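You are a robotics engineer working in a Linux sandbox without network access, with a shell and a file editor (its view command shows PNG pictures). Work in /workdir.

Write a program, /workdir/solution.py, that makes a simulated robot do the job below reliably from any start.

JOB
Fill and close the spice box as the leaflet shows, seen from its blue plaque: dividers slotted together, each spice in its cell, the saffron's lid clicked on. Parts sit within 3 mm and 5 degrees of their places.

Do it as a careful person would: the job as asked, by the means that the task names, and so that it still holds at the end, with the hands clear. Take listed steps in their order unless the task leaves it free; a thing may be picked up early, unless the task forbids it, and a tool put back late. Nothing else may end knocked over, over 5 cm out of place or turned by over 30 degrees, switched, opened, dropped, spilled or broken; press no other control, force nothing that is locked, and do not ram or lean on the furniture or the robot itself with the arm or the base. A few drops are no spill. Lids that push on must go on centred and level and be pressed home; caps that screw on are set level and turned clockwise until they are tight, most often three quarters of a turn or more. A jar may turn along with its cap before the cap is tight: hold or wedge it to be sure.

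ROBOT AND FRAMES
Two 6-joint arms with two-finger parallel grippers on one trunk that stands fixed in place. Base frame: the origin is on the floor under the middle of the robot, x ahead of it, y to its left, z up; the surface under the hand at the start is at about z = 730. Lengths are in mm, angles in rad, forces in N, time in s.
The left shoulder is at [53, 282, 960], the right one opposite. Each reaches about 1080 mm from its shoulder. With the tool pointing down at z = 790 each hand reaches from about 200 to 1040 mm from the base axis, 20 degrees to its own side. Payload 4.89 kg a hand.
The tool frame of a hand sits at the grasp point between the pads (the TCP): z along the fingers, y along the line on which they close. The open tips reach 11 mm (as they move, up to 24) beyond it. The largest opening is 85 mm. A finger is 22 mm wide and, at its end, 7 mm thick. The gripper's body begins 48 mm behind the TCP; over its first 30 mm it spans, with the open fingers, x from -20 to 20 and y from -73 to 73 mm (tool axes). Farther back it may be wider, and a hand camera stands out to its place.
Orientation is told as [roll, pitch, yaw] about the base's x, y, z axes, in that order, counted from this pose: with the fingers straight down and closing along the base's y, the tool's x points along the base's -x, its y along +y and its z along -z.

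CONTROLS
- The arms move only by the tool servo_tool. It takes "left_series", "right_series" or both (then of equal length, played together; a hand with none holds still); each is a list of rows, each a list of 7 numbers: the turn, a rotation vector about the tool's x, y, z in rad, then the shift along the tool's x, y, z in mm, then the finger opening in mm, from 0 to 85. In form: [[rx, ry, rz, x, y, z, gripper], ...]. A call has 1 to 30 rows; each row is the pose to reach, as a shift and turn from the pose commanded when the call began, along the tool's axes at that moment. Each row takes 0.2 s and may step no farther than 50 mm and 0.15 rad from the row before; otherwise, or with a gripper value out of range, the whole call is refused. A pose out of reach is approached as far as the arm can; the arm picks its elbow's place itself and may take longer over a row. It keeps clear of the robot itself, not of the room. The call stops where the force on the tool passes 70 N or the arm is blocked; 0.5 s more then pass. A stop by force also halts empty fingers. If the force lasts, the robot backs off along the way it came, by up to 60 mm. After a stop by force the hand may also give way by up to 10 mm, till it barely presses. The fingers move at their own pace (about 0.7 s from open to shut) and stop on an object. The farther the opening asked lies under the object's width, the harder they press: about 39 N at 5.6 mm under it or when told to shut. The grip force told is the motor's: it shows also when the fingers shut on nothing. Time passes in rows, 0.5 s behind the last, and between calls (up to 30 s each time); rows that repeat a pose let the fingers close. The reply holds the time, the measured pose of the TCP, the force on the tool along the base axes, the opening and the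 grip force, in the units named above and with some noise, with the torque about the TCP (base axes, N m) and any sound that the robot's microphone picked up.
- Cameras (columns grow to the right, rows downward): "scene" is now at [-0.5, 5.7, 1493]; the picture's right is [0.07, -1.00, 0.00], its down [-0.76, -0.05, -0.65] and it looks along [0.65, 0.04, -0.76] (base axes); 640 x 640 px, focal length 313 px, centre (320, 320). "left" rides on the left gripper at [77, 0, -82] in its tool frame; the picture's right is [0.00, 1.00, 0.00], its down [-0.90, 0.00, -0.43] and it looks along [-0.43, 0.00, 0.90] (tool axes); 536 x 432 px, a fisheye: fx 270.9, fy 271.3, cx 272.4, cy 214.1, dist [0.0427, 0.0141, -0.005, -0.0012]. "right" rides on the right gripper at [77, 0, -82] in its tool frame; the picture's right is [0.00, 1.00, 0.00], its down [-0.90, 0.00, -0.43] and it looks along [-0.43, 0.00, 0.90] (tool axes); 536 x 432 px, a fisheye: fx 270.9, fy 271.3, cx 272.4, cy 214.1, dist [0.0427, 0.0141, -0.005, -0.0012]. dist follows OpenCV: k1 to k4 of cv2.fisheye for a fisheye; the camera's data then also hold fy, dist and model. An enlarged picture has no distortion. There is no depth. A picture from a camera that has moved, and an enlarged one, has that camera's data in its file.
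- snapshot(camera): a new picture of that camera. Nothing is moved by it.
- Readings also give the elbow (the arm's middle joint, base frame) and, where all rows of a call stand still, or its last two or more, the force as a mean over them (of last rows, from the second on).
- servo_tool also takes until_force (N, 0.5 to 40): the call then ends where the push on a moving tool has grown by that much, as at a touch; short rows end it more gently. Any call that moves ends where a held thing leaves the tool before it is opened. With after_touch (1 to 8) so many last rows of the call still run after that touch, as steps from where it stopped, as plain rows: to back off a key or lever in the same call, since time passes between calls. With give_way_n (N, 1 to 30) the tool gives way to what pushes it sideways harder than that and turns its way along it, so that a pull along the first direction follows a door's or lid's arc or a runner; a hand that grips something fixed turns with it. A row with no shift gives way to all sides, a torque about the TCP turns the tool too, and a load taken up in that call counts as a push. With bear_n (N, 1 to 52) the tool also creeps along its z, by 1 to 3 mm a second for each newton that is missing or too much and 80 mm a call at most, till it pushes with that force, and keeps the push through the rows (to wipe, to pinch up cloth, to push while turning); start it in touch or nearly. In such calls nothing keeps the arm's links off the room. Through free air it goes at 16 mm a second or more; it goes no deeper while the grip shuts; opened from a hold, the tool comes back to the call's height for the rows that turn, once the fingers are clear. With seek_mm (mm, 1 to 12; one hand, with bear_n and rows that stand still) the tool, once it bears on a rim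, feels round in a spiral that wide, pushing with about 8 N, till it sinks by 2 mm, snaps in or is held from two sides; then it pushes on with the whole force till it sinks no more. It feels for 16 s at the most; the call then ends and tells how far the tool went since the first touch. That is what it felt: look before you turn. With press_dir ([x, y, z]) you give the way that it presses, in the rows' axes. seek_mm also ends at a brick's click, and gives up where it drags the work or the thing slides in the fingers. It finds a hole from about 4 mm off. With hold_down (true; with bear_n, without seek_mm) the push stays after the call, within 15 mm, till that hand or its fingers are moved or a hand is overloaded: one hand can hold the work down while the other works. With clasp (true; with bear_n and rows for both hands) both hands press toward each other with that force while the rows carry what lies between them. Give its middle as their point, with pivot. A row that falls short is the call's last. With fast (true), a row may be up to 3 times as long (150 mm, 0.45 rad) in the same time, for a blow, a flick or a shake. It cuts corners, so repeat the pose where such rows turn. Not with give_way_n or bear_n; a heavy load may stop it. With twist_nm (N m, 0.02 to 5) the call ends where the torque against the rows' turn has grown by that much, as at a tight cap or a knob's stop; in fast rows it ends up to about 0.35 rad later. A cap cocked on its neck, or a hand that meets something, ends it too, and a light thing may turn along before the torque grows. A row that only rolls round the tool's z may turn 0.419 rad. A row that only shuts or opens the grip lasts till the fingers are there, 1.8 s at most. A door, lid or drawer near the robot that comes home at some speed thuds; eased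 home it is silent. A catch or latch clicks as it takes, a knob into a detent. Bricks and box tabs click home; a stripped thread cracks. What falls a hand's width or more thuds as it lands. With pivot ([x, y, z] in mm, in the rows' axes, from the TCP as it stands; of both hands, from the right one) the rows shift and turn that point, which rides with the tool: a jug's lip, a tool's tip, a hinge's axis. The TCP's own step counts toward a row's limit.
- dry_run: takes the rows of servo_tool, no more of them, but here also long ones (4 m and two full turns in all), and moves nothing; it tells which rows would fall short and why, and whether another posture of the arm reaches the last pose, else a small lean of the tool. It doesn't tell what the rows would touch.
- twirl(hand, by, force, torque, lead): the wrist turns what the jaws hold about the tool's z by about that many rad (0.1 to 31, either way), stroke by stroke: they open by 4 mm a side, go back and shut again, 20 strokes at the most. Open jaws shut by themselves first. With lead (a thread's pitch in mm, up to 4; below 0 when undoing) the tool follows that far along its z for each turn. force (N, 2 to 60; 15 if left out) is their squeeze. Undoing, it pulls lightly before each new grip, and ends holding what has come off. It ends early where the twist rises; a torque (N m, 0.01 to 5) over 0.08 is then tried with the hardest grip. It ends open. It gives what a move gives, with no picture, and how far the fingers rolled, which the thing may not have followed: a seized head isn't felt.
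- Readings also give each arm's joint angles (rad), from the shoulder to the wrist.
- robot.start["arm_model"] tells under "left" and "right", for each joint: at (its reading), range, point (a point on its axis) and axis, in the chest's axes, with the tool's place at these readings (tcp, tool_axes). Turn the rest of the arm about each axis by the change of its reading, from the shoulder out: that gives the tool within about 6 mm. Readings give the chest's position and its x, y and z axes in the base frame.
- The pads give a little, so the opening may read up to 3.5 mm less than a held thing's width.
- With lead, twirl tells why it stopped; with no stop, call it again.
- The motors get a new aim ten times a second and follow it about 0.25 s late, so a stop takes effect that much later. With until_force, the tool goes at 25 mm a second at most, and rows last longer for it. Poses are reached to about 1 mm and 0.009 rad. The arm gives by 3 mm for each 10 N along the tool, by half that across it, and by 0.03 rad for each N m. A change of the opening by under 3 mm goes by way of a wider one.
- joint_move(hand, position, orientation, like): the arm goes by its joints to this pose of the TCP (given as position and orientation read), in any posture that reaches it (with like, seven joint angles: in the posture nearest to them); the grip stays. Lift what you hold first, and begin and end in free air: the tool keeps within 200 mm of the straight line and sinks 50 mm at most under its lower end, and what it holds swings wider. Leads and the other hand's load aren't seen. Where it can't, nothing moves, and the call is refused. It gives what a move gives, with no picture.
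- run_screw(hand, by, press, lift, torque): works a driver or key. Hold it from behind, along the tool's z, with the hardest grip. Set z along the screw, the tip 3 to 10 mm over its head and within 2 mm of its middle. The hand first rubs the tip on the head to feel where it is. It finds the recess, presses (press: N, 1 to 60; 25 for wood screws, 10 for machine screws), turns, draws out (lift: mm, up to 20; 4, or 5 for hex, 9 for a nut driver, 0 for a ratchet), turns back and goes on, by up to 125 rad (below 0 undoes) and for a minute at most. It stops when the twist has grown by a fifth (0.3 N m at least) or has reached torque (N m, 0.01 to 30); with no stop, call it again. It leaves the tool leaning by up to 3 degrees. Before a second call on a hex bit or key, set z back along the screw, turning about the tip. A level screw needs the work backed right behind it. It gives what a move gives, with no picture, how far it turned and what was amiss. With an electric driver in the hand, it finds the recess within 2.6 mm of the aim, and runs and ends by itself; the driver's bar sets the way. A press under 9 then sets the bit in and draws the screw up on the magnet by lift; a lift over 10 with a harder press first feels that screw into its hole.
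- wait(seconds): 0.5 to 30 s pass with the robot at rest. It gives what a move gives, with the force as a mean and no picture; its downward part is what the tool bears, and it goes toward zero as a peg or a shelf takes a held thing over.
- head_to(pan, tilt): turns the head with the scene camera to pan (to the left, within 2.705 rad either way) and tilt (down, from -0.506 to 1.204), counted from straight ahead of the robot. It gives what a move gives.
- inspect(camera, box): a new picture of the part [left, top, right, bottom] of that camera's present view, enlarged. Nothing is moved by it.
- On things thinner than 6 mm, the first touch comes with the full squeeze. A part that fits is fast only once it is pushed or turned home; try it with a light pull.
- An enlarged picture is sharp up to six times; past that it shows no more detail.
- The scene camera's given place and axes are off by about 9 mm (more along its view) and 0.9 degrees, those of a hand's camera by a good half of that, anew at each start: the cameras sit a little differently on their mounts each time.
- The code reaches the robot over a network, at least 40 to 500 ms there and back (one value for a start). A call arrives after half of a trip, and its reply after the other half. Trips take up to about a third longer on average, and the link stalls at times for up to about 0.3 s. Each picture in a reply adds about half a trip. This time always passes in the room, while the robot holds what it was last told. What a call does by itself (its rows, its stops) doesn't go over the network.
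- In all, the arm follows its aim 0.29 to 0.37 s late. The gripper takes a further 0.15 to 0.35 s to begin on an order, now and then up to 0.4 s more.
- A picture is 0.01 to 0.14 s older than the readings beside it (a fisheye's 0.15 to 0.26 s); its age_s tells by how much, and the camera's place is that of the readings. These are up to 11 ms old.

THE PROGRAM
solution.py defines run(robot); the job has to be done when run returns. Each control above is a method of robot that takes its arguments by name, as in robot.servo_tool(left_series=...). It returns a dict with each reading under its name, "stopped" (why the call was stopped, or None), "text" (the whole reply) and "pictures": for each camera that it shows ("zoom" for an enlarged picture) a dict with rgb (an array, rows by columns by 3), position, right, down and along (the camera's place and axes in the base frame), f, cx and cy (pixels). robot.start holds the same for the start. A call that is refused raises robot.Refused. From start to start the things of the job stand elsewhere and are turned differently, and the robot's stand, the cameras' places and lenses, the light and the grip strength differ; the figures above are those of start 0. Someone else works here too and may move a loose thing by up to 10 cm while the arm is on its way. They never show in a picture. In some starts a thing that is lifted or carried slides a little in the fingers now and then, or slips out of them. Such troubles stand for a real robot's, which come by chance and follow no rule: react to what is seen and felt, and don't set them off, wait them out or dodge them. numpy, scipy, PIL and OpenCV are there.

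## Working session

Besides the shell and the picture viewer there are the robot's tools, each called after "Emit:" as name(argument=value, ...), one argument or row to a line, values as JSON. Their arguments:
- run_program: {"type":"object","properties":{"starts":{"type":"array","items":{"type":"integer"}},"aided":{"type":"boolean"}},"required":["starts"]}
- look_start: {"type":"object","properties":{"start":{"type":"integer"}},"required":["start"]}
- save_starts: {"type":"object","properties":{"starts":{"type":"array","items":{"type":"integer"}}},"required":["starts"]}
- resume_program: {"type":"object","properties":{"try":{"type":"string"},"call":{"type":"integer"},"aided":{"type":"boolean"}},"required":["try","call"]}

Start 0 reads:
clock: 0.0
left_position: [637.7, 255.6, 982.6]
left_orientation: [0.0, 0.0, 0.0]
left_contact_force: [0.4, 0.5, -0.1]
left_wrist_torque: [-0.02, -0.01, 0.0]
left_width: 85.3
left_gripper_force: 0.2
left_joint angles: [0.052, 0.288, 0.0, 1.656, 1.944, 1.571, 0.052]
left_elbow: [179.7, 408.7, 1366.5]
right_position: [563.3, -310.7, 1065.2]
right_orientation: [0.0, 0.0, 0.0]
right_contact_force: [0.8, -0.7, 0.3]
right_wrist_torque: [0.03, -0.01, 0.03]
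right_width: 85.2
right_gripper_force: 0.0
right_joint angles: [-0.049, 0.03, 0.0, 1.74, 1.77, 1.571, -0.049]
right_elbow: [70.2, -413.4, 1385.7]
chest position: [-0.2, 0.1, 960.0]
chest axes: [[1.0, 0.0, 0.0], [0.0, 1.0, 0.0], [0.0, 0.0, 1.0]]
head pan, tilt: [0.066, 0.866]
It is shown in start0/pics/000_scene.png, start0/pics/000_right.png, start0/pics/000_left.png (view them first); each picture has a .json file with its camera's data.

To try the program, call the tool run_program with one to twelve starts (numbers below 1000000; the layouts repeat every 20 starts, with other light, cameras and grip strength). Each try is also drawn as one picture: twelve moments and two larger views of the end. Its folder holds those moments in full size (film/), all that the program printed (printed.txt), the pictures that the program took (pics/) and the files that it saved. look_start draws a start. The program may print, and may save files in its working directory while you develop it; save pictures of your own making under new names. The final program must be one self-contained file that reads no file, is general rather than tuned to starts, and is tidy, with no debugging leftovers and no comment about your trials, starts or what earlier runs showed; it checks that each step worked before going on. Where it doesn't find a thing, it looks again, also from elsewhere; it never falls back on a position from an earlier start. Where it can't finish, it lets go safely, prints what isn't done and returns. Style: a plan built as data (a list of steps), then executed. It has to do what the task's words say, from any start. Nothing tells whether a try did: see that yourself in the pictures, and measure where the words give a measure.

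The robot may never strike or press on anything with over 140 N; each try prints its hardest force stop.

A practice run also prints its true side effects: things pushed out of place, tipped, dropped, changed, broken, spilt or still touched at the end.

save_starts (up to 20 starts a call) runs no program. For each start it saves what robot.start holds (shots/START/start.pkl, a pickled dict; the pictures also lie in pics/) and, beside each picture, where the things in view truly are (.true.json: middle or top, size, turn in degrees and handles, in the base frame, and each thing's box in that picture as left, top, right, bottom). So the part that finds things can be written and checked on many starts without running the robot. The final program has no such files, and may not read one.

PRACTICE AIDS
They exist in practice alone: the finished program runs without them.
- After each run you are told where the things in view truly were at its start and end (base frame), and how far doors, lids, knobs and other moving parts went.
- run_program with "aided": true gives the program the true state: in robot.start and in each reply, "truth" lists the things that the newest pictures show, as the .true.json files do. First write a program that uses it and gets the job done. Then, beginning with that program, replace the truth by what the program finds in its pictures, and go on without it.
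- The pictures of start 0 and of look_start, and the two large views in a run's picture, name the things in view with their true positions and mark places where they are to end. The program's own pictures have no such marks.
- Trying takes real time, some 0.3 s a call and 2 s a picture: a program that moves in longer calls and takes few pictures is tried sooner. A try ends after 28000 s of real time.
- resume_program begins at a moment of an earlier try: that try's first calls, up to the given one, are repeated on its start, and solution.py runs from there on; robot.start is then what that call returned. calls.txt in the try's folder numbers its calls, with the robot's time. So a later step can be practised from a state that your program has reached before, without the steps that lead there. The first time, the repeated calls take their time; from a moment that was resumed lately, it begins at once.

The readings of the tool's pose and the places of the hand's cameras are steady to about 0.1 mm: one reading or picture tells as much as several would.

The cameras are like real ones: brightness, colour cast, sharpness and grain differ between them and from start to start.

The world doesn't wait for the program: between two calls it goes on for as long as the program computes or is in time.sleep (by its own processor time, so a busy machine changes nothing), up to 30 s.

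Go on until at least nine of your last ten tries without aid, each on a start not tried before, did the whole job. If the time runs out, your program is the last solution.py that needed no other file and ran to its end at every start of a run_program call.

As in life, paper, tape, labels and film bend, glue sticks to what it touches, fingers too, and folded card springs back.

```bash
cd /workdir; ls -laR . | head -60; nproc; free -g; python3 -c "import cv2, scipy, numpy; print(cv2.__version__, scipy.__version__, numpy.__version__)"; python3 --version
```

```text
.:
total 16
drwxr-xr-x  4 agent agent 4096 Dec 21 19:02 .
drwxr-xr-x 22 root  root  4096 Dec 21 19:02 ..
drwxr-xr-x  2 agent agent 4096 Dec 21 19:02 pics
drwxr-xr-x  3 agent agent 4096 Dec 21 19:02 start0

./pics:
total 8
drwxr-xr-x 2 agent agent 4096 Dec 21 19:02 .
drwxr-xr-x 4 agent agent 4096 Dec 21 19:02 ..

./start0:
total 12
drwxr-xr-x 3 agent agent 4096 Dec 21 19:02 .
drwxr-xr-x 4 agent agent 4096 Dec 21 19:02 ..
drwxr-xr-x 2 agent agent 4096 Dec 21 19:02 pics

./start0/pics:
total 1156
drwxr-xr-x 2 agent agent   4096 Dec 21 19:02 .
drwxr-xr-x 3 agent agent   4096 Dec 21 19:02 ..
-rw-r--r-- 1 agent agent    264 Jan  1  1970 000_left.json
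-rw-r--r-- 1 agent agent 318401 Jan  1  1970 000_left.png
-rw-r--r-- 1 agent agent    271 Jan  1  1970 000_right.json
-rw-r--r-- 1 agent agent 320448 Jan  1  1970 000_right.png
-rw-r--r-- 1 agent agent    190 Jan  1  1970 000_scene.json
-rw-r--r-- 1 agent agent 520057 Jan  1  1970 000_scene.png
2
               total        used        free      shared  buff/cache   available
Mem:               3           0           3           0           0           3
Swap:              0           0           0
4.12.0 1.16.1 2.3.5
Python 3.13.15
```

View /workdir/start0/pics/000_scene.png

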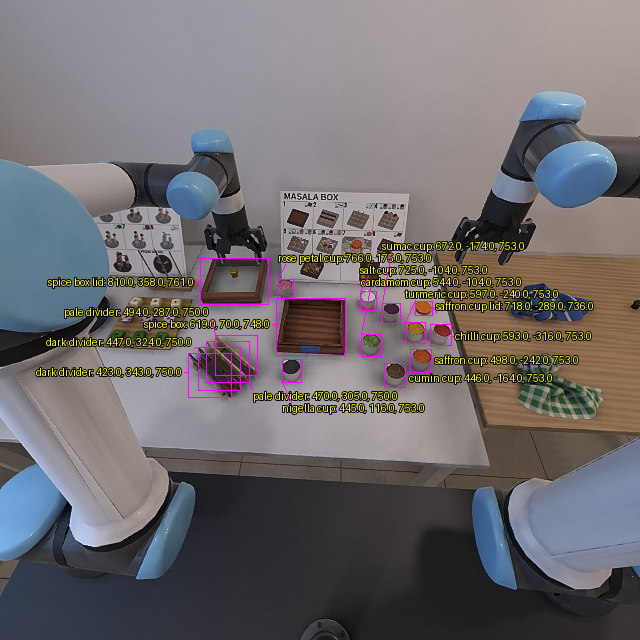

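View /workdir/start0/pics/000_right.png

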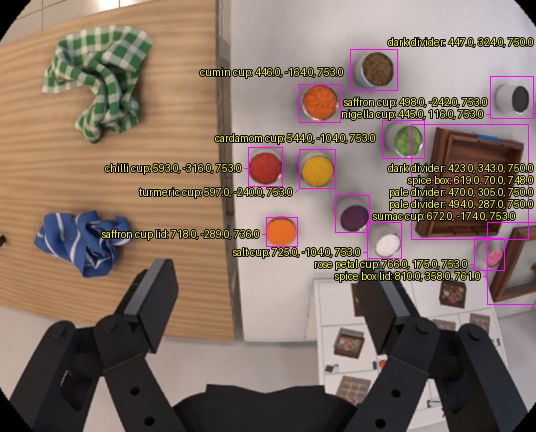

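View /workdir/start0/pics/000_left.png

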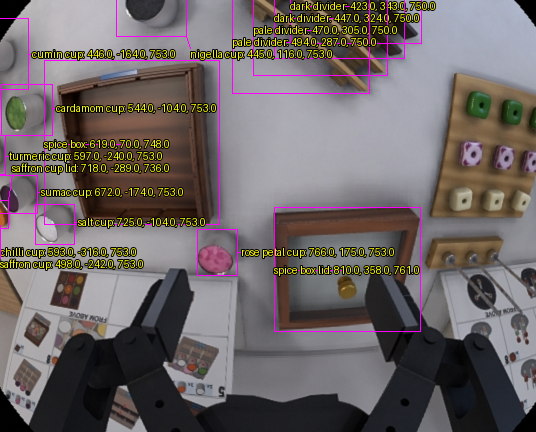

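Emit:
save_starts(
  starts=[0,1,2,3,4,5,6,7,8,9,10,11,12,13,14,15,16,17,18,19],
)

```text
shots/0: start.pkl, pics/000_scene.true.json, pics/000_right.true.json, pics/000_left.true.json
shots/1: start.pkl, pics/000_scene.true.json, pics/000_right.true.json, pics/000_left.true.json
shots/2: start.pkl, pics/000_scene.true.json, pics/000_right.true.json, pics/000_left.true.json
shots/3: start.pkl, pics/000_scene.true.json, pics/000_right.true.json, pics/000_left.true.json
shots/4: start.pkl, pics/000_scene.true.json, pics/000_right.true.json, pics/000_left.true.json
shots/5: start.pkl, pics/000_scene.true.json, pics/000_right.true.json, pics/000_left.true.json
shots/6: start.pkl, pics/000_scene.true.json, pics/000_right.true.json, pics/000_left.true.json
shots/7: start.pkl, pics/000_scene.true.json, pics/000_right.true.json, pics/000_left.true.json
shots/8: start.pkl, pics/000_scene.true.json, pics/000_right.true.json, pics/000_left.true.json
shots/9: start.pkl, pics/000_scene.true.json, pics/000_right.true.json, pics/000_left.true.json
shots/10: start.pkl, pics/000_scene.true.json, pics/000_right.true.json, pics/000_left.true.json
shots/11: start.pkl, pics/000_scene.true.json, pics/000_right.true.json, pics/000_left.true.json
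shots/12: start.pkl, pics/000_scene.true.json, pics/000_right.true.json, pics/000_left.true.json
shots/13: start.pkl, pics/000_scene.true.json, pics/000_right.true.json, pics/000_left.true.json
shots/14: start.pkl, pics/000_scene.true.json, pics/000_right.true.json, pics/000_left.true.json
shots/15: start.pkl, pics/000_scene.true.json, pics/000_right.true.json, pics/000_left.true.json
shots/16: start.pkl, pics/000_scene.true.json, pics/000_right.true.json, pics/000_left.true.json
shots/17: start.pkl, pics/000_scene.true.json, pics/000_right.true.json, pics/000_left.true.json
shots/18: start.pkl, pics/000_scene.true.json, pics/000_right.true.json, pics/000_left.true.json
shots/19: start.pkl, pics/000_scene.true.json, pics/000_right.true.json, pics/000_left.true.json
```

```bash
cd /workdir; cat start0/pics/*.json; ls -R shots | head -40
```

```text
{"position": [560.1, 256.0, 1065.4], "right": [0.0, 1.0, -0.0002], "down": [0.9022, 0.0, 0.4314], "along": [0.4314, -0.0002, -0.9022], "f": 270.9, "cx": 272.4, "cy": 214.1, "fy": 271.3, "dist": [0.0427, 0.0141, -0.005, -0.0012], "model": "fisheye", "age_s": 0.181}{"position": [485.4, -309.6, 1146.3], "right": [-0.0001, 1.0, 0.0004], "down": [0.9022, -0.0001, 0.4314], "along": [0.4314, 0.0004, -0.9022], "f": 270.9, "cx": 272.4, "cy": 214.1, "fy": 271.3, "dist": [0.0427, 0.0141, -0.005, -0.0012], "model": "fisheye", "age_s": 0.225}{"position": [-0.5, 5.7, 1493.0], "right": [0.0663, -0.9978, 0.0], "down": [-0.7594, -0.0504, -0.6487], "along": [0.6473, 0.043, -0.761], "f": 312.8, "cx": 320.0, "cy": 320.0, "age_s": 0.02}shots:
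0
1
10
11
12
13
14
15
16
17
18
19
2
3
4
5
6
7
8
9

shots/0:
pics
start.pkl

shots/0/pics:
000_left.json
000_left.png
000_left.true.json
000_right.json
000_right.png
000_right.true.json
000_scene.json
000_scene.png
000_scene.true.json

shots/1:
pics
start.pkl
```

```bash
cd /workdir; cat shots/0/pics/000_scene.true.json; python3 -c "
import pickle
d=pickle.load(open('shots/0/start.pkl','rb'))
for k,v in d.items():
    if k=='pictures':
        for c,p in v.items(): print(c,{a:(b.shape if a=='rgb' else b) for a,b in p.items()})
    else: print(k,repr(v))
"
```

```text
{"time_s": 0.0, "things": [{"name": "spice box", "centre": [619.0, 70.0, 748.0], "size": [199.0, 200.0, 37.0], "yaw": -90.0, "tilt": 0, "foot_top_z": [730.0, 767.0], "box": [276, 298, 345, 355]}, {"name": "dark divider", "centre": [423.0, 343.0, 750.0], "size": [179.0, 5.0, 30.0], "yaw": -129.0, "tilt": 0, "foot_top_z": [735.0, 765.0], "box": [188, 353, 231, 397]}, {"name": "dark divider", "centre": [447.0, 324.0, 750.0], "size": [179.0, 5.0, 30.0], "yaw": -129.0, "tilt": 0, "foot_top_z": [735.0, 765.0], "box": [198, 347, 240, 390]}, {"name": "pale divider", "centre": [470.0, 305.0, 750.0], "size": [179.0, 5.0, 30.0], "yaw": -129.0, "tilt": 0, "foot_top_z": [735.0, 765.0], "box": [206, 341, 249, 382]}, {"name": "pale divider", "centre": [494.0, 287.0, 750.0], "size": [179.0, 5.0, 30.0], "yaw": -129.0, "tilt": 0, "foot_top_z": [735.0, 765.0], "box": [215, 335, 257, 375]}, {"name": "turmeric cup", "centre": [597.0, -240.0, 753.0], "size": [49.0, 49.0, 46.0], "yaw": 123.0, "tilt": 0, "foot_top_z": [730.0, 776.0], "box": [405, 322, 425, 343]}, {"name": "chilli cup", "centre": [593.0, -316.0, 753.0], "size": [49.0, 49.0, 46.0], "yaw": 83.0, "tilt": 0, "foot_top_z": [730.0, 776.0], "box": [430, 324, 451, 345]}, {"name":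 "cumin cup", "centre": [446.0, -164.0, 753.0], "size": [49.0, 49.0, 46.0], "yaw": 38.0, "tilt": 0, "foot_top_z": [730.0, 776.0], "box": [384, 363, 405, 387]}, {"name": "cardamom cup", "centre": [544.0, -104.0, 753.0], "size": [49.0, 49.0, 46.0], "yaw": -25.0, "tilt": 0, "foot_top_z": [730.0, 776.0], "box": [361, 334, 380, 356]}, {"name": "saffron cup", "centre": [498.0, -242.0, 753.0], "size": [49.0, 49.0, 46.0], "yaw": -6.0, "tilt": 0, "foot_top_z": [730.0, 776.0], "box": [410, 349, 431, 372]}, {"name": "salt cup", "centre": [725.0, -104.0, 753.0], "size": [49.0, 49.0, 46.0], "yaw": 179.0, "tilt": 0, "foot_top_z": [730.0, 776.0], "box": [360, 291, 376, 310]}, {"name": "nigella cup", "centre": [445.0, 116.0, 753.0], "size": [49.0, 49.0, 46.0], "yaw": 5.0, "tilt": 0, "foot_top_z": [730.0, 776.0], "box": [282, 359, 301, 382]}, {"name": "rose petal cup", "centre": [766.0, 175.0, 753.0], "size": [49.0, 49.0, 46.0], "yaw": -20.0, "tilt": 0, "foot_top_z": [730.0, 776.0], "box": [278, 279, 293, 298]}, {"name": "sumac cup", "centre": [672.0, -174.0, 753.0], "size": [49.0, 49.0, 46.0], "yaw": -5.0, "tilt": 0, "foot_top_z": [730.0, 776.0], "box": [382, 303, 400, 323]}, {"name": "spice box lid", "centre": [810.0, 358.0, 761.0], "size": [199.0, 199.0, 62.0], "yaw": -87.0, "tilt": 0, "foot_top_z": [730.0, 792.0], "handles": [[810.0, 358.0, 786.0]], "box": [200, 258, 268, 304]}, {"name": "saffron cup lid", "centre": [718.0, -289.0, 736.0], "size": [54.0, 54.0, 12.0], "yaw": 111.0, "tilt": 0, "foot_top_z": [730.0, 742.0], "box": [415, 301, 432, 315]}]}stopped None
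text 'clock: 0.0\nleft_position: [637.7, 255.6, 982.6]\nleft_orientation: [0.0, 0.0, 0.0]\nleft_contact_force: [0.4, 0.5, -0.1]\nleft_wrist_torque: [-0.02, -0.01, 0.0]\nleft_width: 85.3\nleft_gripper_force: 0.2\nleft_joint angles: [0.052, 0.288, 0.0, 1.656, 1.944, 1.571, 0.052]\nleft_elbow: [179.7, 408.7, 1366.5]\nright_position: [563.3, -310.7, 1065.2]\nright_orientation: [0.0, 0.0, 0.0]\nright_contact_force: [0.8, -0.7, 0.3]\nright_wrist_torque: [0.03, -0.01, 0.03]\nright_width: 85.2\nright_gripper_force: 0.0\nright_joint angles: [-0.049, 0.03, 0.0, 1.74, 1.77, 1.571, -0.049]\nright_elbow: [70.2, -413.4, 1385.7]\nchest position: [-0.2, 0.1, 960.0]\nchest axes: [[1.0, 0.0, 0.0], [0.0, 1.0, 0.0], [0.0, 0.0, 1.0]]\nhead pan, tilt: [0.066, 0.866]'
clock 0.0
left_position [637.7, 255.6, 982.6]
left_orientation [0.0, 0.0, 0.0]
left_contact_force [0.4, 0.5, -0.1]
left_wrist_torque [-0.02, -0.01, 0.0]
left_width 85.3
left_gripper_force 0.2
left_joint angles [0.052, 0.288, 0.0, 1.656, 1.944, 1.571, 0.052]
left_elbow [179.7, 408.7, 1366.5]
right_position [563.3, -310.7, 1065.2]
right_orientation [0.0, 0.0, 0.0]
right_contact_force [0.8, -0.7, 0.3]
right_wrist_torque [0.03, -0.01, 0.03]
right_width 85.2
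right_gripper_force 0.0
right_joint angles [-0.049, 0.03, 0.0, 1.74, 1.77, 1.571, -0.049]
right_elbow [70.2, -413.4, 1385.7]
chest position [-0.2, 0.1, 960.0]
chest axes [[1.0, 0.0, 0.0], [0.0, 1.0, 0.0], [0.0, 0.0, 1.0]]
head pan, tilt [0.066, 0.866]
scene {'position': array([-5.000e-01,  5.700e+00,  1.493e+03]), 'right': array([ 0.0663, -0.9978,  0.    ]), 'down': array([-0.7594, -0.0504, -0.6487]), 'along': array([ 0.6473,  0.043 , -0.761 ]), 'f': 312.8, 'cx': 320.0, 'cy': 320.0, 'age_s': 0.02, 'rgb': (640, 640, 3)}
right {'position': array([ 485.4, -309.6, 1146.3]), 'right': array([-1.e-04,  1.e+00,  4.e-04]), 'down': array([ 9.022e-01, -1.000e-04,  4.314e-01]), 'along': array([ 4.314e-01,  4.000e-04, -9.022e-01]), 'f': 270.9, 'cx': 272.4, 'cy': 214.1, 'fy': 271.3, 'dist': array([ 0.0427,  0.0141, -0.005 , -0.0012]), 'model': 'fisheye', 'age_s': 0.225, 'rgb': (432, 536, 3)}
left {'position': array([ 560.1,  256. , 1065.4]), 'right': array([ 0.e+00,  1.e+00, -2.e-04]), 'down': array([0.9022, 0.    , 0.4314]), 'along': array([ 4.314e-01, -2.000e-04, -9.022e-01]), 'f': 270.9, 'cx': 272.4, 'cy': 214.1, 'fy': 271.3, 'dist': array([ 0.0427,  0.0141, -0.005 , -0.0012]), 'model': 'fisheye', 'age_s': 0.181, 'rgb': (432, 536, 3)}
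arm_model {'left': {'at': [0.05201, 0.28746, 0.0, 1.65632, 1.94377, 1.57062, 0.05201], 'range': [[-2.96706, 2.96706], [-1.65806, 1.95477], [0.0, 0.0], [0.03491, 2.86234], [-1.15192, 4.76475], [-2.96706, 2.96706], [-3.05433, 3.05433]], 'point': [[60.0, 420.0, 0.0], [52.8, 282.2, 0.0], [52.8, 282.2, 0.0], [180.0, 406.7, 407.6], [544.5, 387.7, 264.7], [537.9, 260.9, 264.7], [637.8, 255.7, 164.7]], 'axis': [[0.0, 0.0, -1.0], [0.0521, 0.9986, 0.0], [0.0, 0.0, 0.0], [0.0521, 0.9986, 0.0], [-0.0521, -0.9986, 0.0], [0.9986, -0.0521, 0.0], [0.0, 0.0001, 1.0]], 'slides': [False, False, False, False, False, False, False], 'tcp': [637.8, 255.7, 22.7], 'tool_axes': [[-1.0, 0.0, 0.0], [0.0, 1.0, -0.0001], [0.0, -0.0001, -1.0]]}, 'right': {'at': [-0.04957, 0.03037, 0.0, 1.74009, 1.77046, 1.5708, -0.04957], 'range': [[-2.96706, 2.96706], [-1.65806, 1.95477], [0.0, 0.0], [0.03491, 2.86234], [-1.15192, 4.76475], [-2.96706, 2.96706], [-3.05433, 3.05433]], 'point': [[60.0, -420.0, 0.0], [66.8, -282.2, 0.0], [66.8, -282.2, 0.0], [73.2, -413.7, 424.8], [457.0, -432.7, 347.1], [463.3, -305.8, 347.1], [563.1, -310.8, 247.1]], 'axis': [[0.0, 0.0, 1.0], [0.0495, 0.9988, 0.0], [0.0, 0.0, 0.0], [0.0495, 0.9988, 0.0], [-0.0495, -0.9988, 0.0], [-0.9988, 0.0495, 0.0], [0.0, 0.0, -1.0]], 'slides': [False, False, False, False, False, False, False], 'tcp': [563.2, -310.8, 105.0], 'tool_axes': [[-1.0, 0.0, 0.0], [0.0, 1.0, 0.0], [0.0, 0.0, -1.0]]}}
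```

```bash
cd /workdir; mkdir -p tmp; python3 -c "
from PIL import Image
for g in range(5):
    W=Image.new('RGB',(1600,1100))
    for i in range(4):
        im=Image.open(f'shots/{g*4+i}/pics/000_scene.png').crop((100,160,540,462)).resize((800,550),Image.LANCZOS)
        W.paste(im,((i%2)*800,(i//2)*550))
    W.save(f'tmp/m{g}.png')
"
```

```text
(no output)
```

View /workdir/tmp/m0.png

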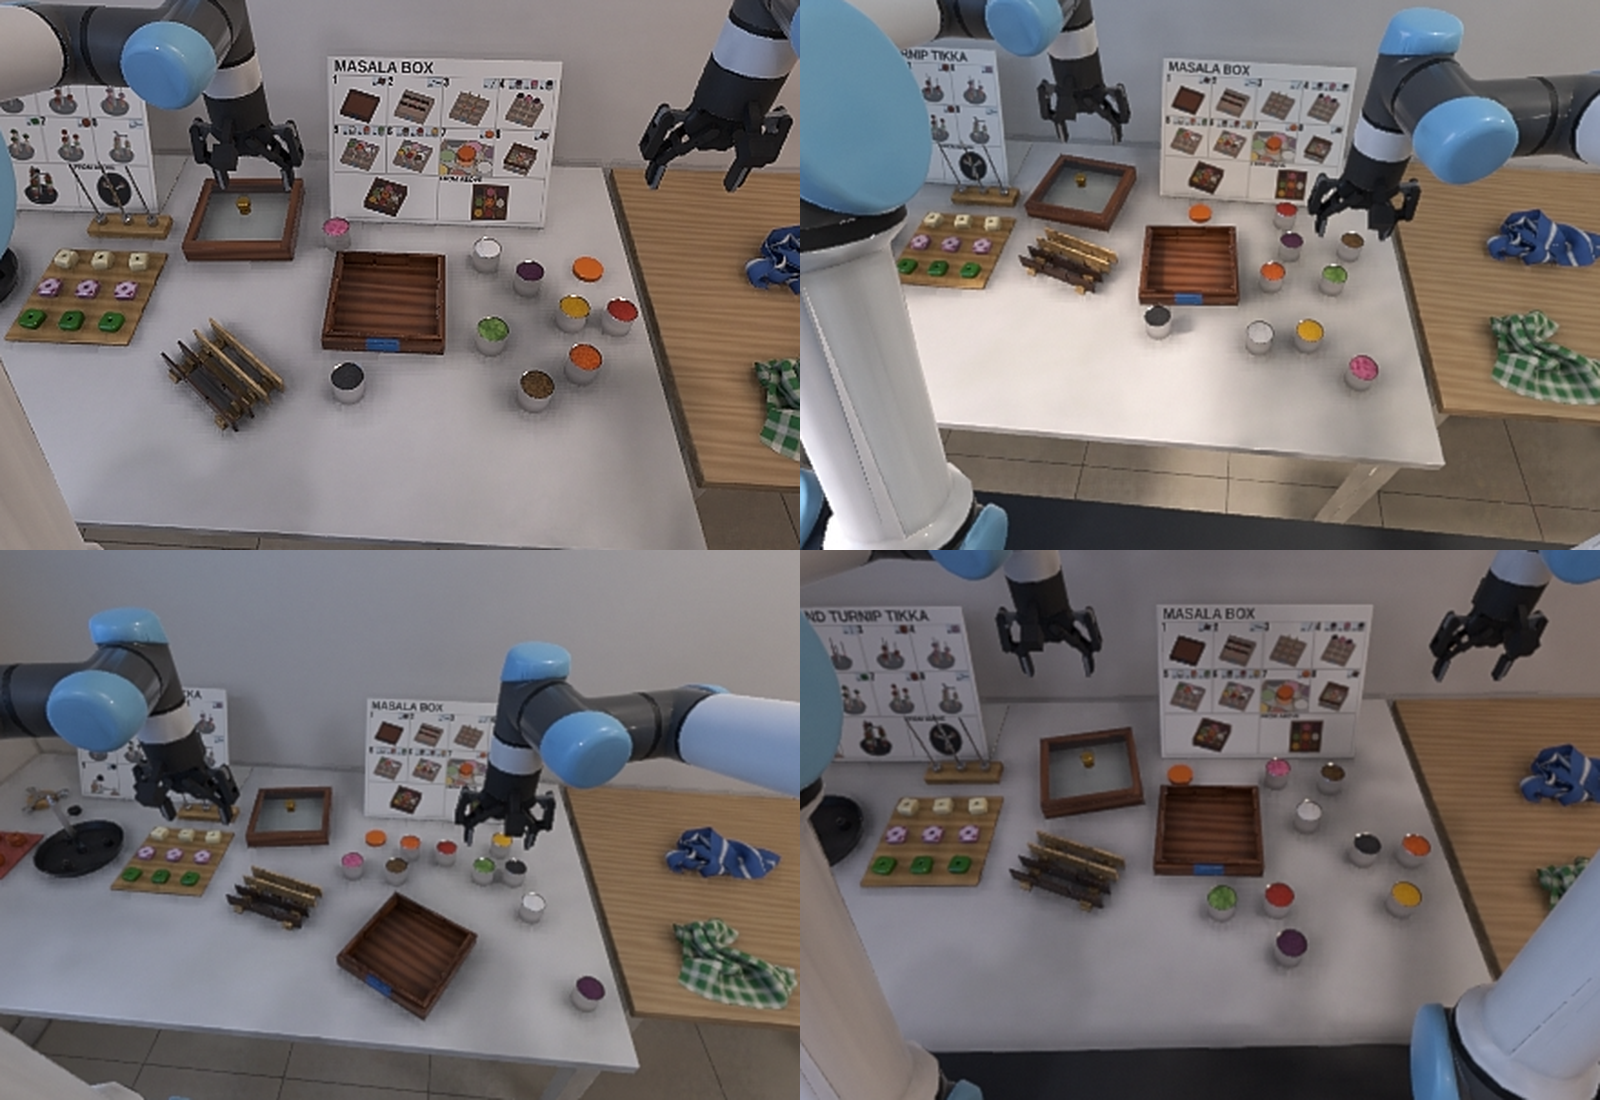

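View /workdir/tmp/m1.png

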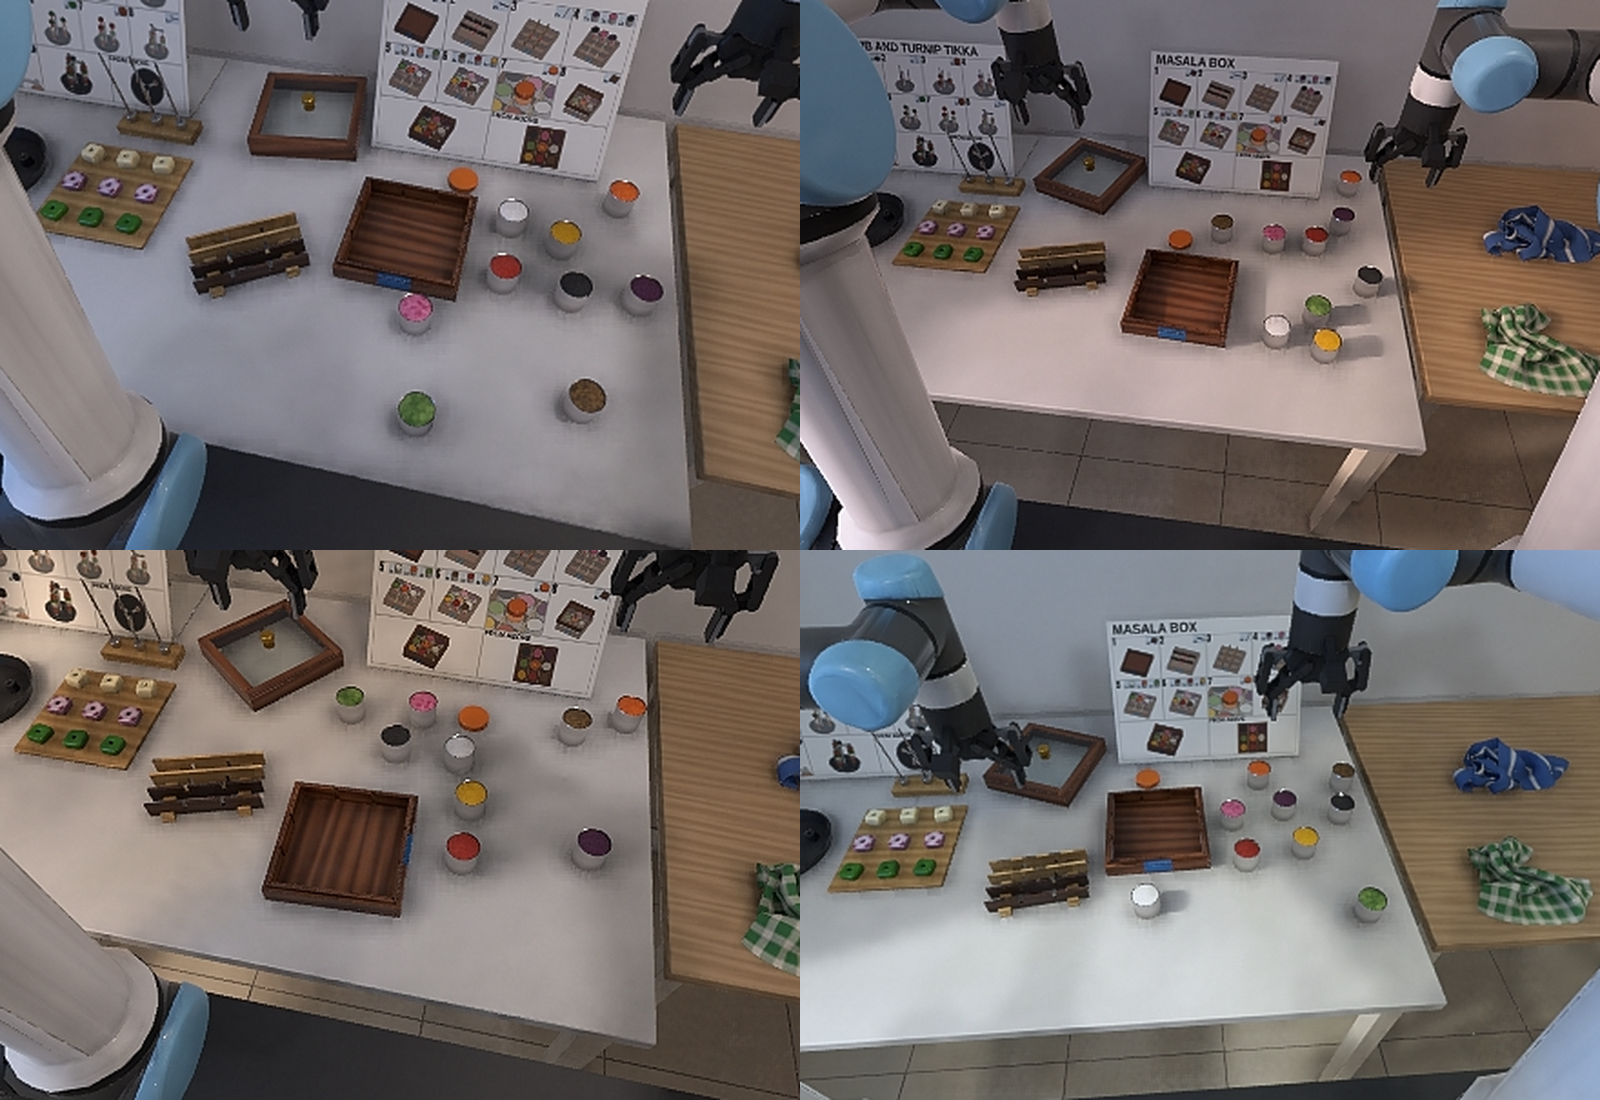

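```bash
cd /workdir; python3 -c "
import json,pickle
for s in range(20):
    t=json.load(open(f'shots/{s}/pics/000_scene.true.json'))['things']
    d=pickle.load(open(f'shots/{s}/start.pkl','rb'))
    print('==',s,len(t),d['left_position'],d['right_position'],d['head pan, tilt'],d['chest position'])
    print('  ',' | '.join(f\"{x['name'].replace(' cup','').replace('spice ','')[:9]} {x['centre'][0]:.0f},{x['centre'][1]:.0f}\"+(f\" y{x['yaw']:.0f} z{x['foot_top_z']} {x['size']}\" if x['name'] in('spice box','spice box lid') else (f\" y{x['yaw']:.0f}\" if 'div' in x['name'] else '')) for x in t))
"
```

```text
== 0 16 [637.7, 255.6, 982.6] [563.3, -310.7, 1065.2] [0.066, 0.866] [-0.2, 0.1, 960.0]
   box 619,70 y-90 z[730.0, 767.0] [199.0, 200.0, 37.0] | dark divi 423,343 y-129 | dark divi 447,324 y-129 | pale divi 470,305 y-129 | pale divi 494,287 y-129 | turmeric 597,-240 | chilli 593,-316 | cumin 446,-164 | cardamom 544,-104 | saffron 498,-242 | salt 725,-104 | nigella 445,116 | rose peta 766,175 | sumac 672,-174 | box lid 810,358 y-87 z[730.0, 792.0] [199.0, 199.0, 62.0] | saffron l 718,-289
== 1 16 [705.5, 254.5, 1008.8] [529.8, -183.4, 989.7] [0.098, 0.902] [-0.0, -0.1, 960.2]
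   box 658,77 y-86 z[730.0, 767.0] [199.0, 200.0, 37.0] | dark divi 601,347 y-110 | dark divi 629,337 y-110 | pale divi 657,327 y-110 | pale divi 686,316 y-110 | turmeric 490,-159 | chilli 813,-126 | cumin 728,-263 | cardamom 630,-217 | saffron 626,-93 | salt 478,-68 | nigella 497,122 | rose peta 421,-246 | sumac 716,-134 | box lid 864,354 y-10 z[730.0, 792.0] [199.0, 199.0, 62.0] | saffron l 825,69
== 2 16 [531.5, 371.2, 1037.2] [549.6, -110.2, 1011.4] [0.084, 0.74] [-0.0, 0.0, 959.8]
   box 509,26 y-119 z[730.0, 767.0] [199.0, 200.0, 37.0] | dark divi 571,335 y-106 | dark divi 600,327 y-106 | pale divi 629,318 y-106 | pale divi 658,310 y-106 | turmeric 817,-175 | chilli 777,-44 | cumin 706,68 | cardamom 726,-129 | saffron 786,42 | salt 629,-226 | nigella 728,-199 | rose peta 713,169 | sumac 441,-300 | box lid 887,358 y-81 z[730.0, 792.0] [199.0, 199.0, 62.0] | saffron l 835,132
== 3 16 [679.5, 211.4, 1025.5] [653.7, -428.9, 1028.5] [-0.019, 0.942] [-0.1, -0.1, 959.8]
   box 574,-27 y-92 z[730.0, 767.0] [199.0, 200.0, 37.0] | dark divi 442,244 y-111 | dark divi 470,234 y-111 | pale divi 498,223 y-111 | pale divi 526,212 y-111 | turmeric 407,-352 | chilli 409,-140 | cumin 689,-279 | cardamom 405,-44 | saffron 507,-397 | salt 590,-216 | nigella 511,-309 | rose peta 705,-170 | sumac 322,-149 | box lid 728,217 y-170 z[730.0, 792.0] [199.0, 199.0, 62.0] | saffron l 725,30
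== 4 16 [639.7, 312.4, 1048.8] [616.0, -250.1, 1032.8] [0.208, 0.995] [0.0, 0.1, 960.0]
   box 574,117 y-91 z[730.0, 767.0] [199.0, 200.0, 37.0] | dark divi 444,338 y-59 | dark divi 470,354 y-59 | pale divi 496,369 y-59 | pale divi 521,384 y-59 | turmeric 612,-132 | chilli 524,-45 | cumin 337,-174 | cardamom 270,44 | saffron 724,-224 | salt 640,-46 | nigella 513,-152 | rose peta 422,76 | sumac 529,-256 | box lid 821,360 y98 z[730.0, 792.0] [199.0, 199.0, 62.0] | saffron l 728,48
== 5 16 [688.5, 341.4, 1056.5] [700.7, -255.5, 978.7] [0.131, 0.866] [-0.2, 0.0, 960.0]
   box 590,115 y-94 z[730.0, 767.0] [199.0, 200.0, 37.0] | dark divi 591,365 y-75 | dark divi 620,373 y-75 | pale divi 649,380 y-75 | pale divi 678,388 y-75 | turmeric 495,-160 | chilli 764,-149 | cumin 780,54 | cardamom 571,-146 | saffron 974,-238 | salt 516,-70 | nigella 659,-251 | rose peta 760,-60 | sumac 836,-211 | box lid 946,397 y160 z[730.0, 792.0] [199.0, 199.0, 62.0] | saffron l 754,145
== 6 16 [559.7, 300.8, 1056.6] [580.2, -168.4, 1079.7] [0.208, 1.011] [-0.1, -0.0, 960.2]
   box 431,189 y3 z[730.0, 767.0] [199.0, 200.0, 37.0] | dark divi 457,423 y-73 | dark divi 485,432 y-73 | pale divi 514,441 y-73 | pale divi 543,449 y-73 | turmeric 545,15 | chilli 446,13 | cumin 735,-137 | cardamom 711,250 | saffron 784,-227 | salt 635,47 | nigella 637,154 | rose peta 724,124 | sumac 491,-172 | box lid 822,437 y-130 z[730.0, 792.0] [199.0, 199.0, 62.0] | saffron l 740,35
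== 7 16 [550.2, 268.4, 998.9] [576.5, -195.8, 1080.8] [-0.065, 0.859] [0.0, -0.1, 959.8]
   box 666,37 y-89 z[730.0, 767.0] [199.0, 200.0, 37.0] | dark divi 507,251 y-83 | dark divi 537,254 y-83 | pale divi 567,258 y-83 | pale divi 596,261 y-83 | turmeric 601,-250 | chilli 579,-134 | cumin 781,-368 | cardamom 453,-336 | saffron 801,-188 | salt 488,57 | nigella 686,-342 | rose peta 684,-118 | sumac 705,-227 | box lid 882,284 y159 z[730.0, 792.0] [199.0, 199.0, 62.0] | saffron l 826,57
== 8 16 [567.9, 322.4, 1040.9] [702.4, -224.9, 1004.6] [0.241, 0.838] [-0.1, -0.1, 960.0]
   box 719,120 y-90 z[730.0, 767.0] [199.0, 200.0, 37.0] | dark divi 494,386 y-127 | dark divi 518,368 y-127 | pale divi 542,350 y-127 | pale divi 566,332 y-127 | turmeric 768,-185 | chilli 529,88 | cumin 429,-169 | cardamom 861,135 | saffron 876,-243 | salt 674,-179 | nigella 456,-58 | rose peta 601,-58 | sumac 844,-79 | box lid 870,363 y-80 z[730.0, 792.0] [199.0, 199.0, 62.0] | saffron l 871,30
== 9 16 [626.4, 242.4, 976.4] [592.9, -286.1, 990.2] [0.01, 0.963] [-0.1, 0.0, 959.9]
   box 589,59 y6 z[730.0, 767.0] [199.0, 200.0, 37.0] | dark divi 466,305 y-88 | dark divi 496,306 y-88 | pale divi 526,307 y-88 | pale divi 556,309 y-88 | turmeric 774,-225 | chilli 579,-313 | cumin 421,-114 | cardamom 433,-26 | saffron 755,-44 | salt 557,-153 | nigella 679,-258 | rose peta 668,-113 | sumac 338,-108 | box lid 822,336 y89 z[730.0, 792.0] [199.0, 199.0, 62.0] | saffron l 758,177
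== 10 16 [619.8, 319.0, 975.6] [517.0, -216.9, 1043.2] [0.066, 0.963] [-0.1, 0.1, 960.1]
   box 518,79 y-52 z[730.0, 767.0] [199.0, 200.0, 37.0] | dark divi 568,350 y-102 | dark divi 597,344 y-102 | pale divi 627,338 y-102 | pale divi 656,331 y-102 | turmeric 529,-157 | chilli 417,-200 | cumin 744,-204 | cardamom 615,-231 | saffron 867,-322 | salt 659,-144 | nigella 512,-241 | rose peta 759,-100 | sumac 777,-302 | box lid 850,335 y-98 z[730.0, 792.0] [199.0, 199.0, 62.0] | saffron l 717,24
== 11 16 [713.0, 364.5, 991.2] [523.4, -201.1, 1018.5] [0.138, 0.934] [-0.1, -0.0, 960.1]
   box 608,84 y-102 z[730.0, 767.0] [199.0, 200.0, 37.0] | dark divi 513,338 y-109 | dark divi 542,329 y-109 | pale divi 570,319 y-109 | pale divi 598,310 y-109 | turmeric 566,-253 | chilli 476,-259 | cumin 650,-168 | cardamom 362,-211 | saffron 681,-90 | salt 501,-163 | nigella 405,-112 | rose peta 347,83 | sumac 427,56 | box lid 776,350 y-98 z[730.0, 792.0] [199.0, 199.0, 62.0] | saffron l 576,-129
== 12 16 [594.9, 271.7, 1043.8] [621.3, -175.8, 1018.2] [0.176, 0.841] [-0.1, -0.1, 960.1]
   box 710,137 y-101 z[730.0, 767.0] [199.0, 200.0, 37.0] | dark divi 506,379 y-80 | dark divi 535,384 y-80 | pale divi 565,390 y-80 | pale divi 595,395 y-80 | turmeric 419,34 | chilli 726,-156 | cumin 409,-175 | cardamom 501,6 | saffron 718,-237 | salt 488,232 | nigella 520,135 | rose peta 663,-65 | sumac 565,-83 | box lid 800,404 y-88 z[730.0, 792.0] [199.0, 199.0, 62.0] | saffron l 799,-53
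== 13 16 [550.7, 388.4, 1029.6] [546.2, -125.8, 975.0] [0.173, 0.897] [0.0, 0.0, 960.0]
   box 733,181 y-97 z[730.0, 767.0] [199.0, 200.0, 37.0] | dark divi 653,446 y-55 | dark divi 678,464 y-55 | pale divi 702,481 y-55 | pale divi 727,499 y-55 | turmeric 807,-133 | chilli 666,-152 | cumin 675,-21 | cardamom 508,79 | saffron 485,-205 | salt 530,198 | nigella 600,-7 | rose peta 417,96 | sumac 565,-102 | box lid 909,424 y-93 z[730.0, 792.0] [199.0, 199.0, 62.0] | saffron l 841,-11
== 14 16 [547.5, 119.2, 991.3] [498.5, -364.6, 1009.9] [-0.124, 0.902] [0.0, -0.1, 959.9]
   box 657,-8 y-87 z[730.0, 767.0] [199.0, 200.0, 37.0] | dark divi 604,207 y-86 | dark divi 634,209 y-86 | pale divi 664,211 y-86 | pale divi 694,213 y-86 | turmeric 695,-432 | chilli 544,-381 | cumin 752,-259 | cardamom 503,-122 | saffron 795,-370 | salt 469,3 | nigella 487,-211 | rose peta 677,-175 | sumac 631,-340 | box lid 840,226 y-98 z[730.0, 792.0] [199.0, 199.0, 62.0] | saffron l 812,-43
== 15 16 [599.0, 209.2, 1009.6] [528.7, -186.4, 994.1] [0.03, 0.86] [-0.1, 0.2, 959.9]
   box 556,87 y98 z[730.0, 767.0] [199.0, 200.0, 37.0] | dark divi 539,345 y-95 | dark divi 569,343 y-95 | pale divi 598,340 y-95 | pale divi 628,338 y-95 | turmeric 561,-163 | chilli 874,-341 | cumin 729,9 | cardamom 696,-119 | saffron 610,-344 | salt 694,-200 | nigella 790,-259 | rose peta 736,90 | sumac 796,-11 | box lid 837,327 y109 z[730.0, 792.0] [199.0, 199.0, 62.0] | saffron l 825,115
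== 16 16 [581.4, 311.3, 1008.6] [609.6, -293.6, 996.2] [0.033, 0.915] [-0.1, 0.0, 960.1]
   box 719,70 y-90 z[730.0, 767.0] [199.0, 200.0, 37.0] | dark divi 606,305 y-79 | dark divi 636,310 y-79 | pale divi 665,316 y-79 | pale divi 695,321 y-79 | turmeric 591,-211 | chilli 443,-241 | cumin 819,-196 | cardamom 711,-195 | saffron 744,-295 | salt 649,-90 | nigella 551,49 | rose peta 872,156 | sumac 499,-47 | box lid 908,336 y124 z[730.0, 792.0] [199.0, 199.0, 62.0] | saffron l 811,-114
== 17 16 [495.5, 335.8, 1012.3] [535.8, -165.0, 1044.3] [0.236, 1.023] [-0.2, -0.1, 960.2]
   box 670,197 y-89 z[730.0, 767.0] [199.0, 200.0, 37.0] | dark divi 512,433 y-89 | dark divi 542,433 y-89 | pale divi 572,434 y-89 | pale divi 602,434 y-89 | turmeric 570,41 | chilli 606,-112 | cumin 683,-141 | cardamom 475,257 | saffron 839,-202 | salt 734,-30 | nigella 567,-205 | rose peta 823,38 | sumac 426,-90 | box lid 811,428 y-84 z[730.0, 792.0] [199.0, 199.0, 62.0] | saffron l 838,174
== 18 16 [614.3, 337.8, 990.8] [652.1, -276.3, 1035.4] [0.176, 0.864] [-0.1, -0.0, 959.9]
   box 654,127 y-8 z[730.0, 767.0] [199.0, 200.0, 37.0] | dark divi 480,400 y-86 | dark divi 510,402 y-86 | pale divi 540,404 y-86 | pale divi 570,407 y-86 | turmeric 828,-277 | chilli 782,-150 | cumin 484,-147 | cardamom 407,87 | saffron 702,-41 | salt 579,-76 | nigella 402,-18 | rose peta 538,-253 | sumac 741,-278 | box lid 769,403 y-89 z[730.0, 792.0] [199.0, 199.0, 62.0] | saffron l 687,-136
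== 19 16 [550.1, 289.8, 1063.0] [678.8, -263.7, 1004.1] [0.099, 0.768] [0.1, -0.0, 960.0]
   box 720,52 y-89 z[730.0, 767.0] [199.0, 200.0, 37.0] | dark divi 601,361 y-96 | dark divi 630,358 y-96 | pale divi 660,355 y-96 | pale divi 690,352 y-96 | turmeric 706,-292 | chilli 922,-294 | cumin 693,-129 | cardamom 560,180 | saffron 794,-110 | salt 449,-44 | nigella 526,-157 | rose peta 574,-11 | sumac 538,70 | box lid 930,336 y-60 z[730.0, 792.0] [199.0, 199.0, 62.0] | saffron l 874,-6
```

```bash
cd /workdir; mkdir -p dev; cat > dev/base.py <<'EOF'
import numpy as np, cv2, pickle, math
from scipy.spatial.transform import Rotation as Rot
R0=np.diag([-1.,1.,-1.])
def rpy2R(o): return Rot.from_euler('xyz',o).as_matrix()@R0
def R2rpy(R): return Rot.from_matrix(R@R0).as_euler('xyz')
class Arm:
    def __init__(s,robot,side):
        s.r=robot;s.side=side;s.upd(robot.start);s.p=s.mp.copy();s.R=s.mR.copy();s.g=min(85,s.w)
    def upd(s,rep):
        s.rep=rep
        if s.side+'_position' in rep:
            s.mp=np.array(rep[s.side+'_position']);s.mR=rpy2R(rep[s.side+'_orientation']);s.w=rep[s.side+'_width'];s.F=np.array(rep[s.side+'_contact_force'])
    def go(s,p=None,R=None,g=None,step=45,astep=0.14,**kw):
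        p=s.p if p is None else np.array(p,float);R=s.R if R is None else R;g=s.g if g is None else g
        while True:
            d=s.R.T@(p-s.p);rv=Rot.from_matrix(s.R.T@R).as_rotvec()
            n=max(1,int(np.ceil(np.linalg.norm(d)/step)),int(np.ceil(np.linalg.norm(rv)/astep)))
            m=min(n,30)
            rows=[[*(rv*k/n),*(d*k/n),g] for k in range(1,m+1)]
            rep=s.r.servo_tool(**{s.side+'_series':[[float(x) for x in r] for r in rows]},**kw)
            s.upd(rep);s.g=g
            s.p=s.p+s.R@(d*m/n);s.R=s.R@Rot.from_rotvec(rv*m/n).as_matrix()
            if rep['stopped']:
                s.p=s.mp.copy();s.R=s.mR.copy();return rep
            if m==n:return rep
def save(name,pic):
    cv2.imwrite(name+'.png',pic['rgb'][...,::-1]);pickle.dump(pic,open(name+'.pkl','wb'))
EOF
cat dev/base.py > solution.py; cat >> solution.py <<'EOF'
def run(robot):
    print(robot.start.get('truth'))
    r=robot.inspect(camera='scene',box=[275,185,415,290]);print(r['text']);print({k:v for k,v in r['pictures']['zoom'].items() if k!='rgb'},r['pictures']['zoom']['rgb'].shape)
    save('leaf_scene',r['pictures']['zoom'])
    L=Arm(robot,'left');Rr=Arm(robot,'right')
    r=Rr.go([640,-60,1000],rpy2R([0,-0.7,0]));print(r['text'],list(r['pictures']),list(r))
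    r=robot.snapshot(camera='right');save('leaf_r',r['pictures']['right']);print(r['text'])
    r=Rr.go([740,-30,900],rpy2R([0,-0.8,0]));print(r['text'])
    r=robot.snapshot(camera='right');save('leaf_r2',r['pictures']['right'])
    for i,b in enumerate([[100,0,436,260],[120,20,280,150],[260,20,420,150],[120,120,280,250],[260,120,420,250]]):
        r=robot.inspect(camera='right',box=b);save(f'leaf_z{i}',r['pictures']['zoom']);print({k:v for k,v in r['pictures']['zoom'].items() if k!='rgb'},r['pictures']['zoom']['rgb'].shape)
    r=Rr.go([563,-310,1000],rpy2R([0,0,0]))
    r=L.go([640,70,900],rpy2R([0,0,0]))
    r=robot.snapshot(camera='left');save('box',r['pictures']['left'])
    r=robot.inspect(camera='left',box=[110,0,430,290]);save('box_z',r['pictures']['zoom'])
    r=L.go([480,300,880],rpy2R([0,0,-0.68]))
    r=robot.snapshot(camera='left');save('rack',r['pictures']['left'])
    r=robot.inspect(camera='left',box=[110,0,430,290]);save('rack_z',r['pictures']['zoom'])
    r=L.go([800,358,920],rpy2R([0,0,0]))
    r=robot.snapshot(camera='left');save('lid',r['pictures']['left'])
    r=robot.inspect(camera='left',box=[110,0,430,290]);save('lid_z',r['pictures']['zoom'])
EOF
```

```text
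(no output)
```

Emit:
run_program(
  starts=[0],
  aided=true,
)

```text
start 0: the program ran to its end; ended at 21 s after 20 calls; force stops 0; side effects: none; picture: runs/002_start0/film.png
truly, at the start (base frame, mm): spice box middle [619.0, 70.0, 748.0], turned -90.0 degrees; dark divider middle [423.0, 343.0, 750.0], turned -129.0 degrees; dark divider middle [447.0, 324.0, 750.0], turned -129.0 degrees; pale divider middle [470.0, 305.0, 750.0], turned -129.0 degrees; pale divider middle [494.0, 287.0, 750.0], turned -129.0 degrees; turmeric cup middle [597.0, -240.0, 753.0], turned 123.0 degrees; chilli cup middle [593.0, -316.0, 753.0], turned 83.0 degrees; cumin cup middle [446.0, -164.0, 753.0], turned 38.0 degrees; cardamom cup middle [544.0, -104.0, 753.0], turned -25.0 degrees; saffron cup middle [498.0, -242.0, 753.0], turned -6.0 degrees; salt cup middle [725.0, -104.0, 753.0], turned 179.0 degrees; nigella cup middle [445.0, 116.0, 753.0], turned 5.0 degrees; rose petal cup middle [766.0, 175.0, 753.0], turned -20.0 degrees; sumac cup middle [672.0, -174.0, 753.0], turned -5.0 degrees; spice box lid middle [810.0, 358.0, 761.0], turned -87.0 degrees; saffron cup lid middle [718.0, -289.0, 736.0], turned 111.0 degrees
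truly, at the end (base frame, mm): spice box middle [619.0, 70.0, 748.0], turned -90.0 degrees; dark divider middle [423.0, 343.0, 750.0], turned -129.0 degrees; dark divider middle [447.0, 324.0, 750.0], turned -129.0 degrees; pale divider middle [470.0, 305.0, 750.0], turned -129.0 degrees; pale divider middle [494.0, 287.0, 750.0], turned -129.0 degrees; turmeric cup middle [597.0, -240.0, 753.0], turned 123.0 degrees; chilli cup middle [593.0, -316.0, 753.0], turned 83.0 degrees; cumin cup middle [446.0, -164.0, 753.0], turned 38.0 degrees; cardamom cup middle [544.0, -104.0, 753.0], turned -25.0 degrees; saffron cup middle [498.0, -242.0, 753.0], turned -6.0 degrees; salt cup middle [725.0, -104.0, 753.0], turned 179.0 degrees; nigella cup middle [445.0, 116.0, 753.0], turned 5.0 degrees; rose petal cup middle [766.0, 175.0, 753.0], turned -20.0 degrees; sumac cup middle [672.0, -174.0, 753.0], turned -5.0 degrees; spice box lid middle [810.0, 358.0, 761.0], turned -87.0 degrees; saffron cup lid middle [718.0, -289.0, 736.0], turned 111.0 degrees
6, 0.866] [] ['stopped', 'text', 'clock', 'left_position', 'left_orientation', 'left_contact_force', 'left_wrist_torque', 'left_width', 'left_gripper_force', 'left_joint angles', 'left_elbow', 'right_position', 'right_orientation', 'right_contact_force', 'right_wrist_torque', 'right_width', 'right_gripper_force', 'right_joint angles', 'right_elbow', "right joints allow a turn about the tool's z of", 'chest position', 'chest axes', 'head pan, tilt', 'truth', 'pictures']
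taken
clock: 5.3
left_position: [637.9, 255.8, 982.5]
left_orientation: [0.0, 0.0, 0.0]
left_contact_force: [-0.3, -0.2, -0.5]
left_wrist_torque: [0.01, 0.02, 0.0]
left_width: 85.3
left_gripper_force: 0.1
left_joint angles: [0.052, 0.288, 0.0, 1.656, 1.944, 1.571, 0.052]
left_elbow: [179.7, 408.7, 1366.5]
right_position: [738.7, -30.3, 899.2]
right_orientation: [0.003, -0.796, -0.005]
right_contact_force: [-0.1, -0.7, 0.5]
right_wrist_torque: [0.03, 0.02, 0.0]
right_width: 85.2
right_gripper_force: 0.0
right_joint angles: [0.445, 0.71, 0.0, 1.66, 3.115, 1.883, 0.326]
right_elbow: [305.7, -293.2, 1281.1]
right joints allow a turn about the tool's z of: [2.618, -3.316]
chest position: [0.0, 0.1, 960.0]
chest axes: [[1.0, 0.0001, -0.0002], [-0.0001, 1.0, 0.0], [0.0002, 0.0, 1.0]]
head pan, tilt: [0.066, 0.866]
{'position': array([625.7, -29. , 900.8]), 'right': array([0.0031, 1.    , 0.003 ]), 'down': array([ 0.3198, -0.0038,  0.9475]), 'along': array([ 0.9475, -0.0019, -0.3198]), 'f': 304.1, 'cx': 277.1, 'cy': 410.4, 'age_s': 0.228} (536, 536, 3)
{'position': array([625.7, -29. , 900.9]), 'right': array([0.0031, 1.    , 0.003 ]), 'down': array([ 0.3198, -0.0038,  0.9475]), 'along': array([ 0.9475, -0.0019, -0.3198]), 'f': 691.3, 'cx': 513.0, 'cy': 677.1, 'age_s': 0.236} (536, 536, 3)
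{'position': array([625.7, -29. , 900.9]), 'right': array([0.0031, 1.    , 0.003 ]), 'down': array([ 0.3198, -0.0038,  0.9475]), 'along': array([ 0.9475, -0.0019, -0.3198]), 'f': 698.7, 'cx': 37.2, 'cy': 678.9, 'age_s': 0.235} (536, 536, 3)
{'position': array([625.7, -29. , 900.9]), 'right': array([0.0031, 1.    , 0.003 ]), 'down': array([ 0.3198, -0.0038,  0.9475]), 'along': array([ 0.9475, -0.0019, -0.3198]), 'f': 796.3, 'cx': 512.8, 'cy': 367.6, 'age_s': 0.25} (536, 536, 3)
{'position': array([625.7, -29. , 900.9]), 'right': array([0.0031, 1.    , 0.003 ]), 'down': array([ 0.3198, -0.0038,  0.9475]), 'along': array([ 0.9475, -0.0019, -0.3198]), 'f': 802.9, 'cx': 38.0, 'cy': 367.7, 'age_s': 0.219} (536, 536, 3)
```

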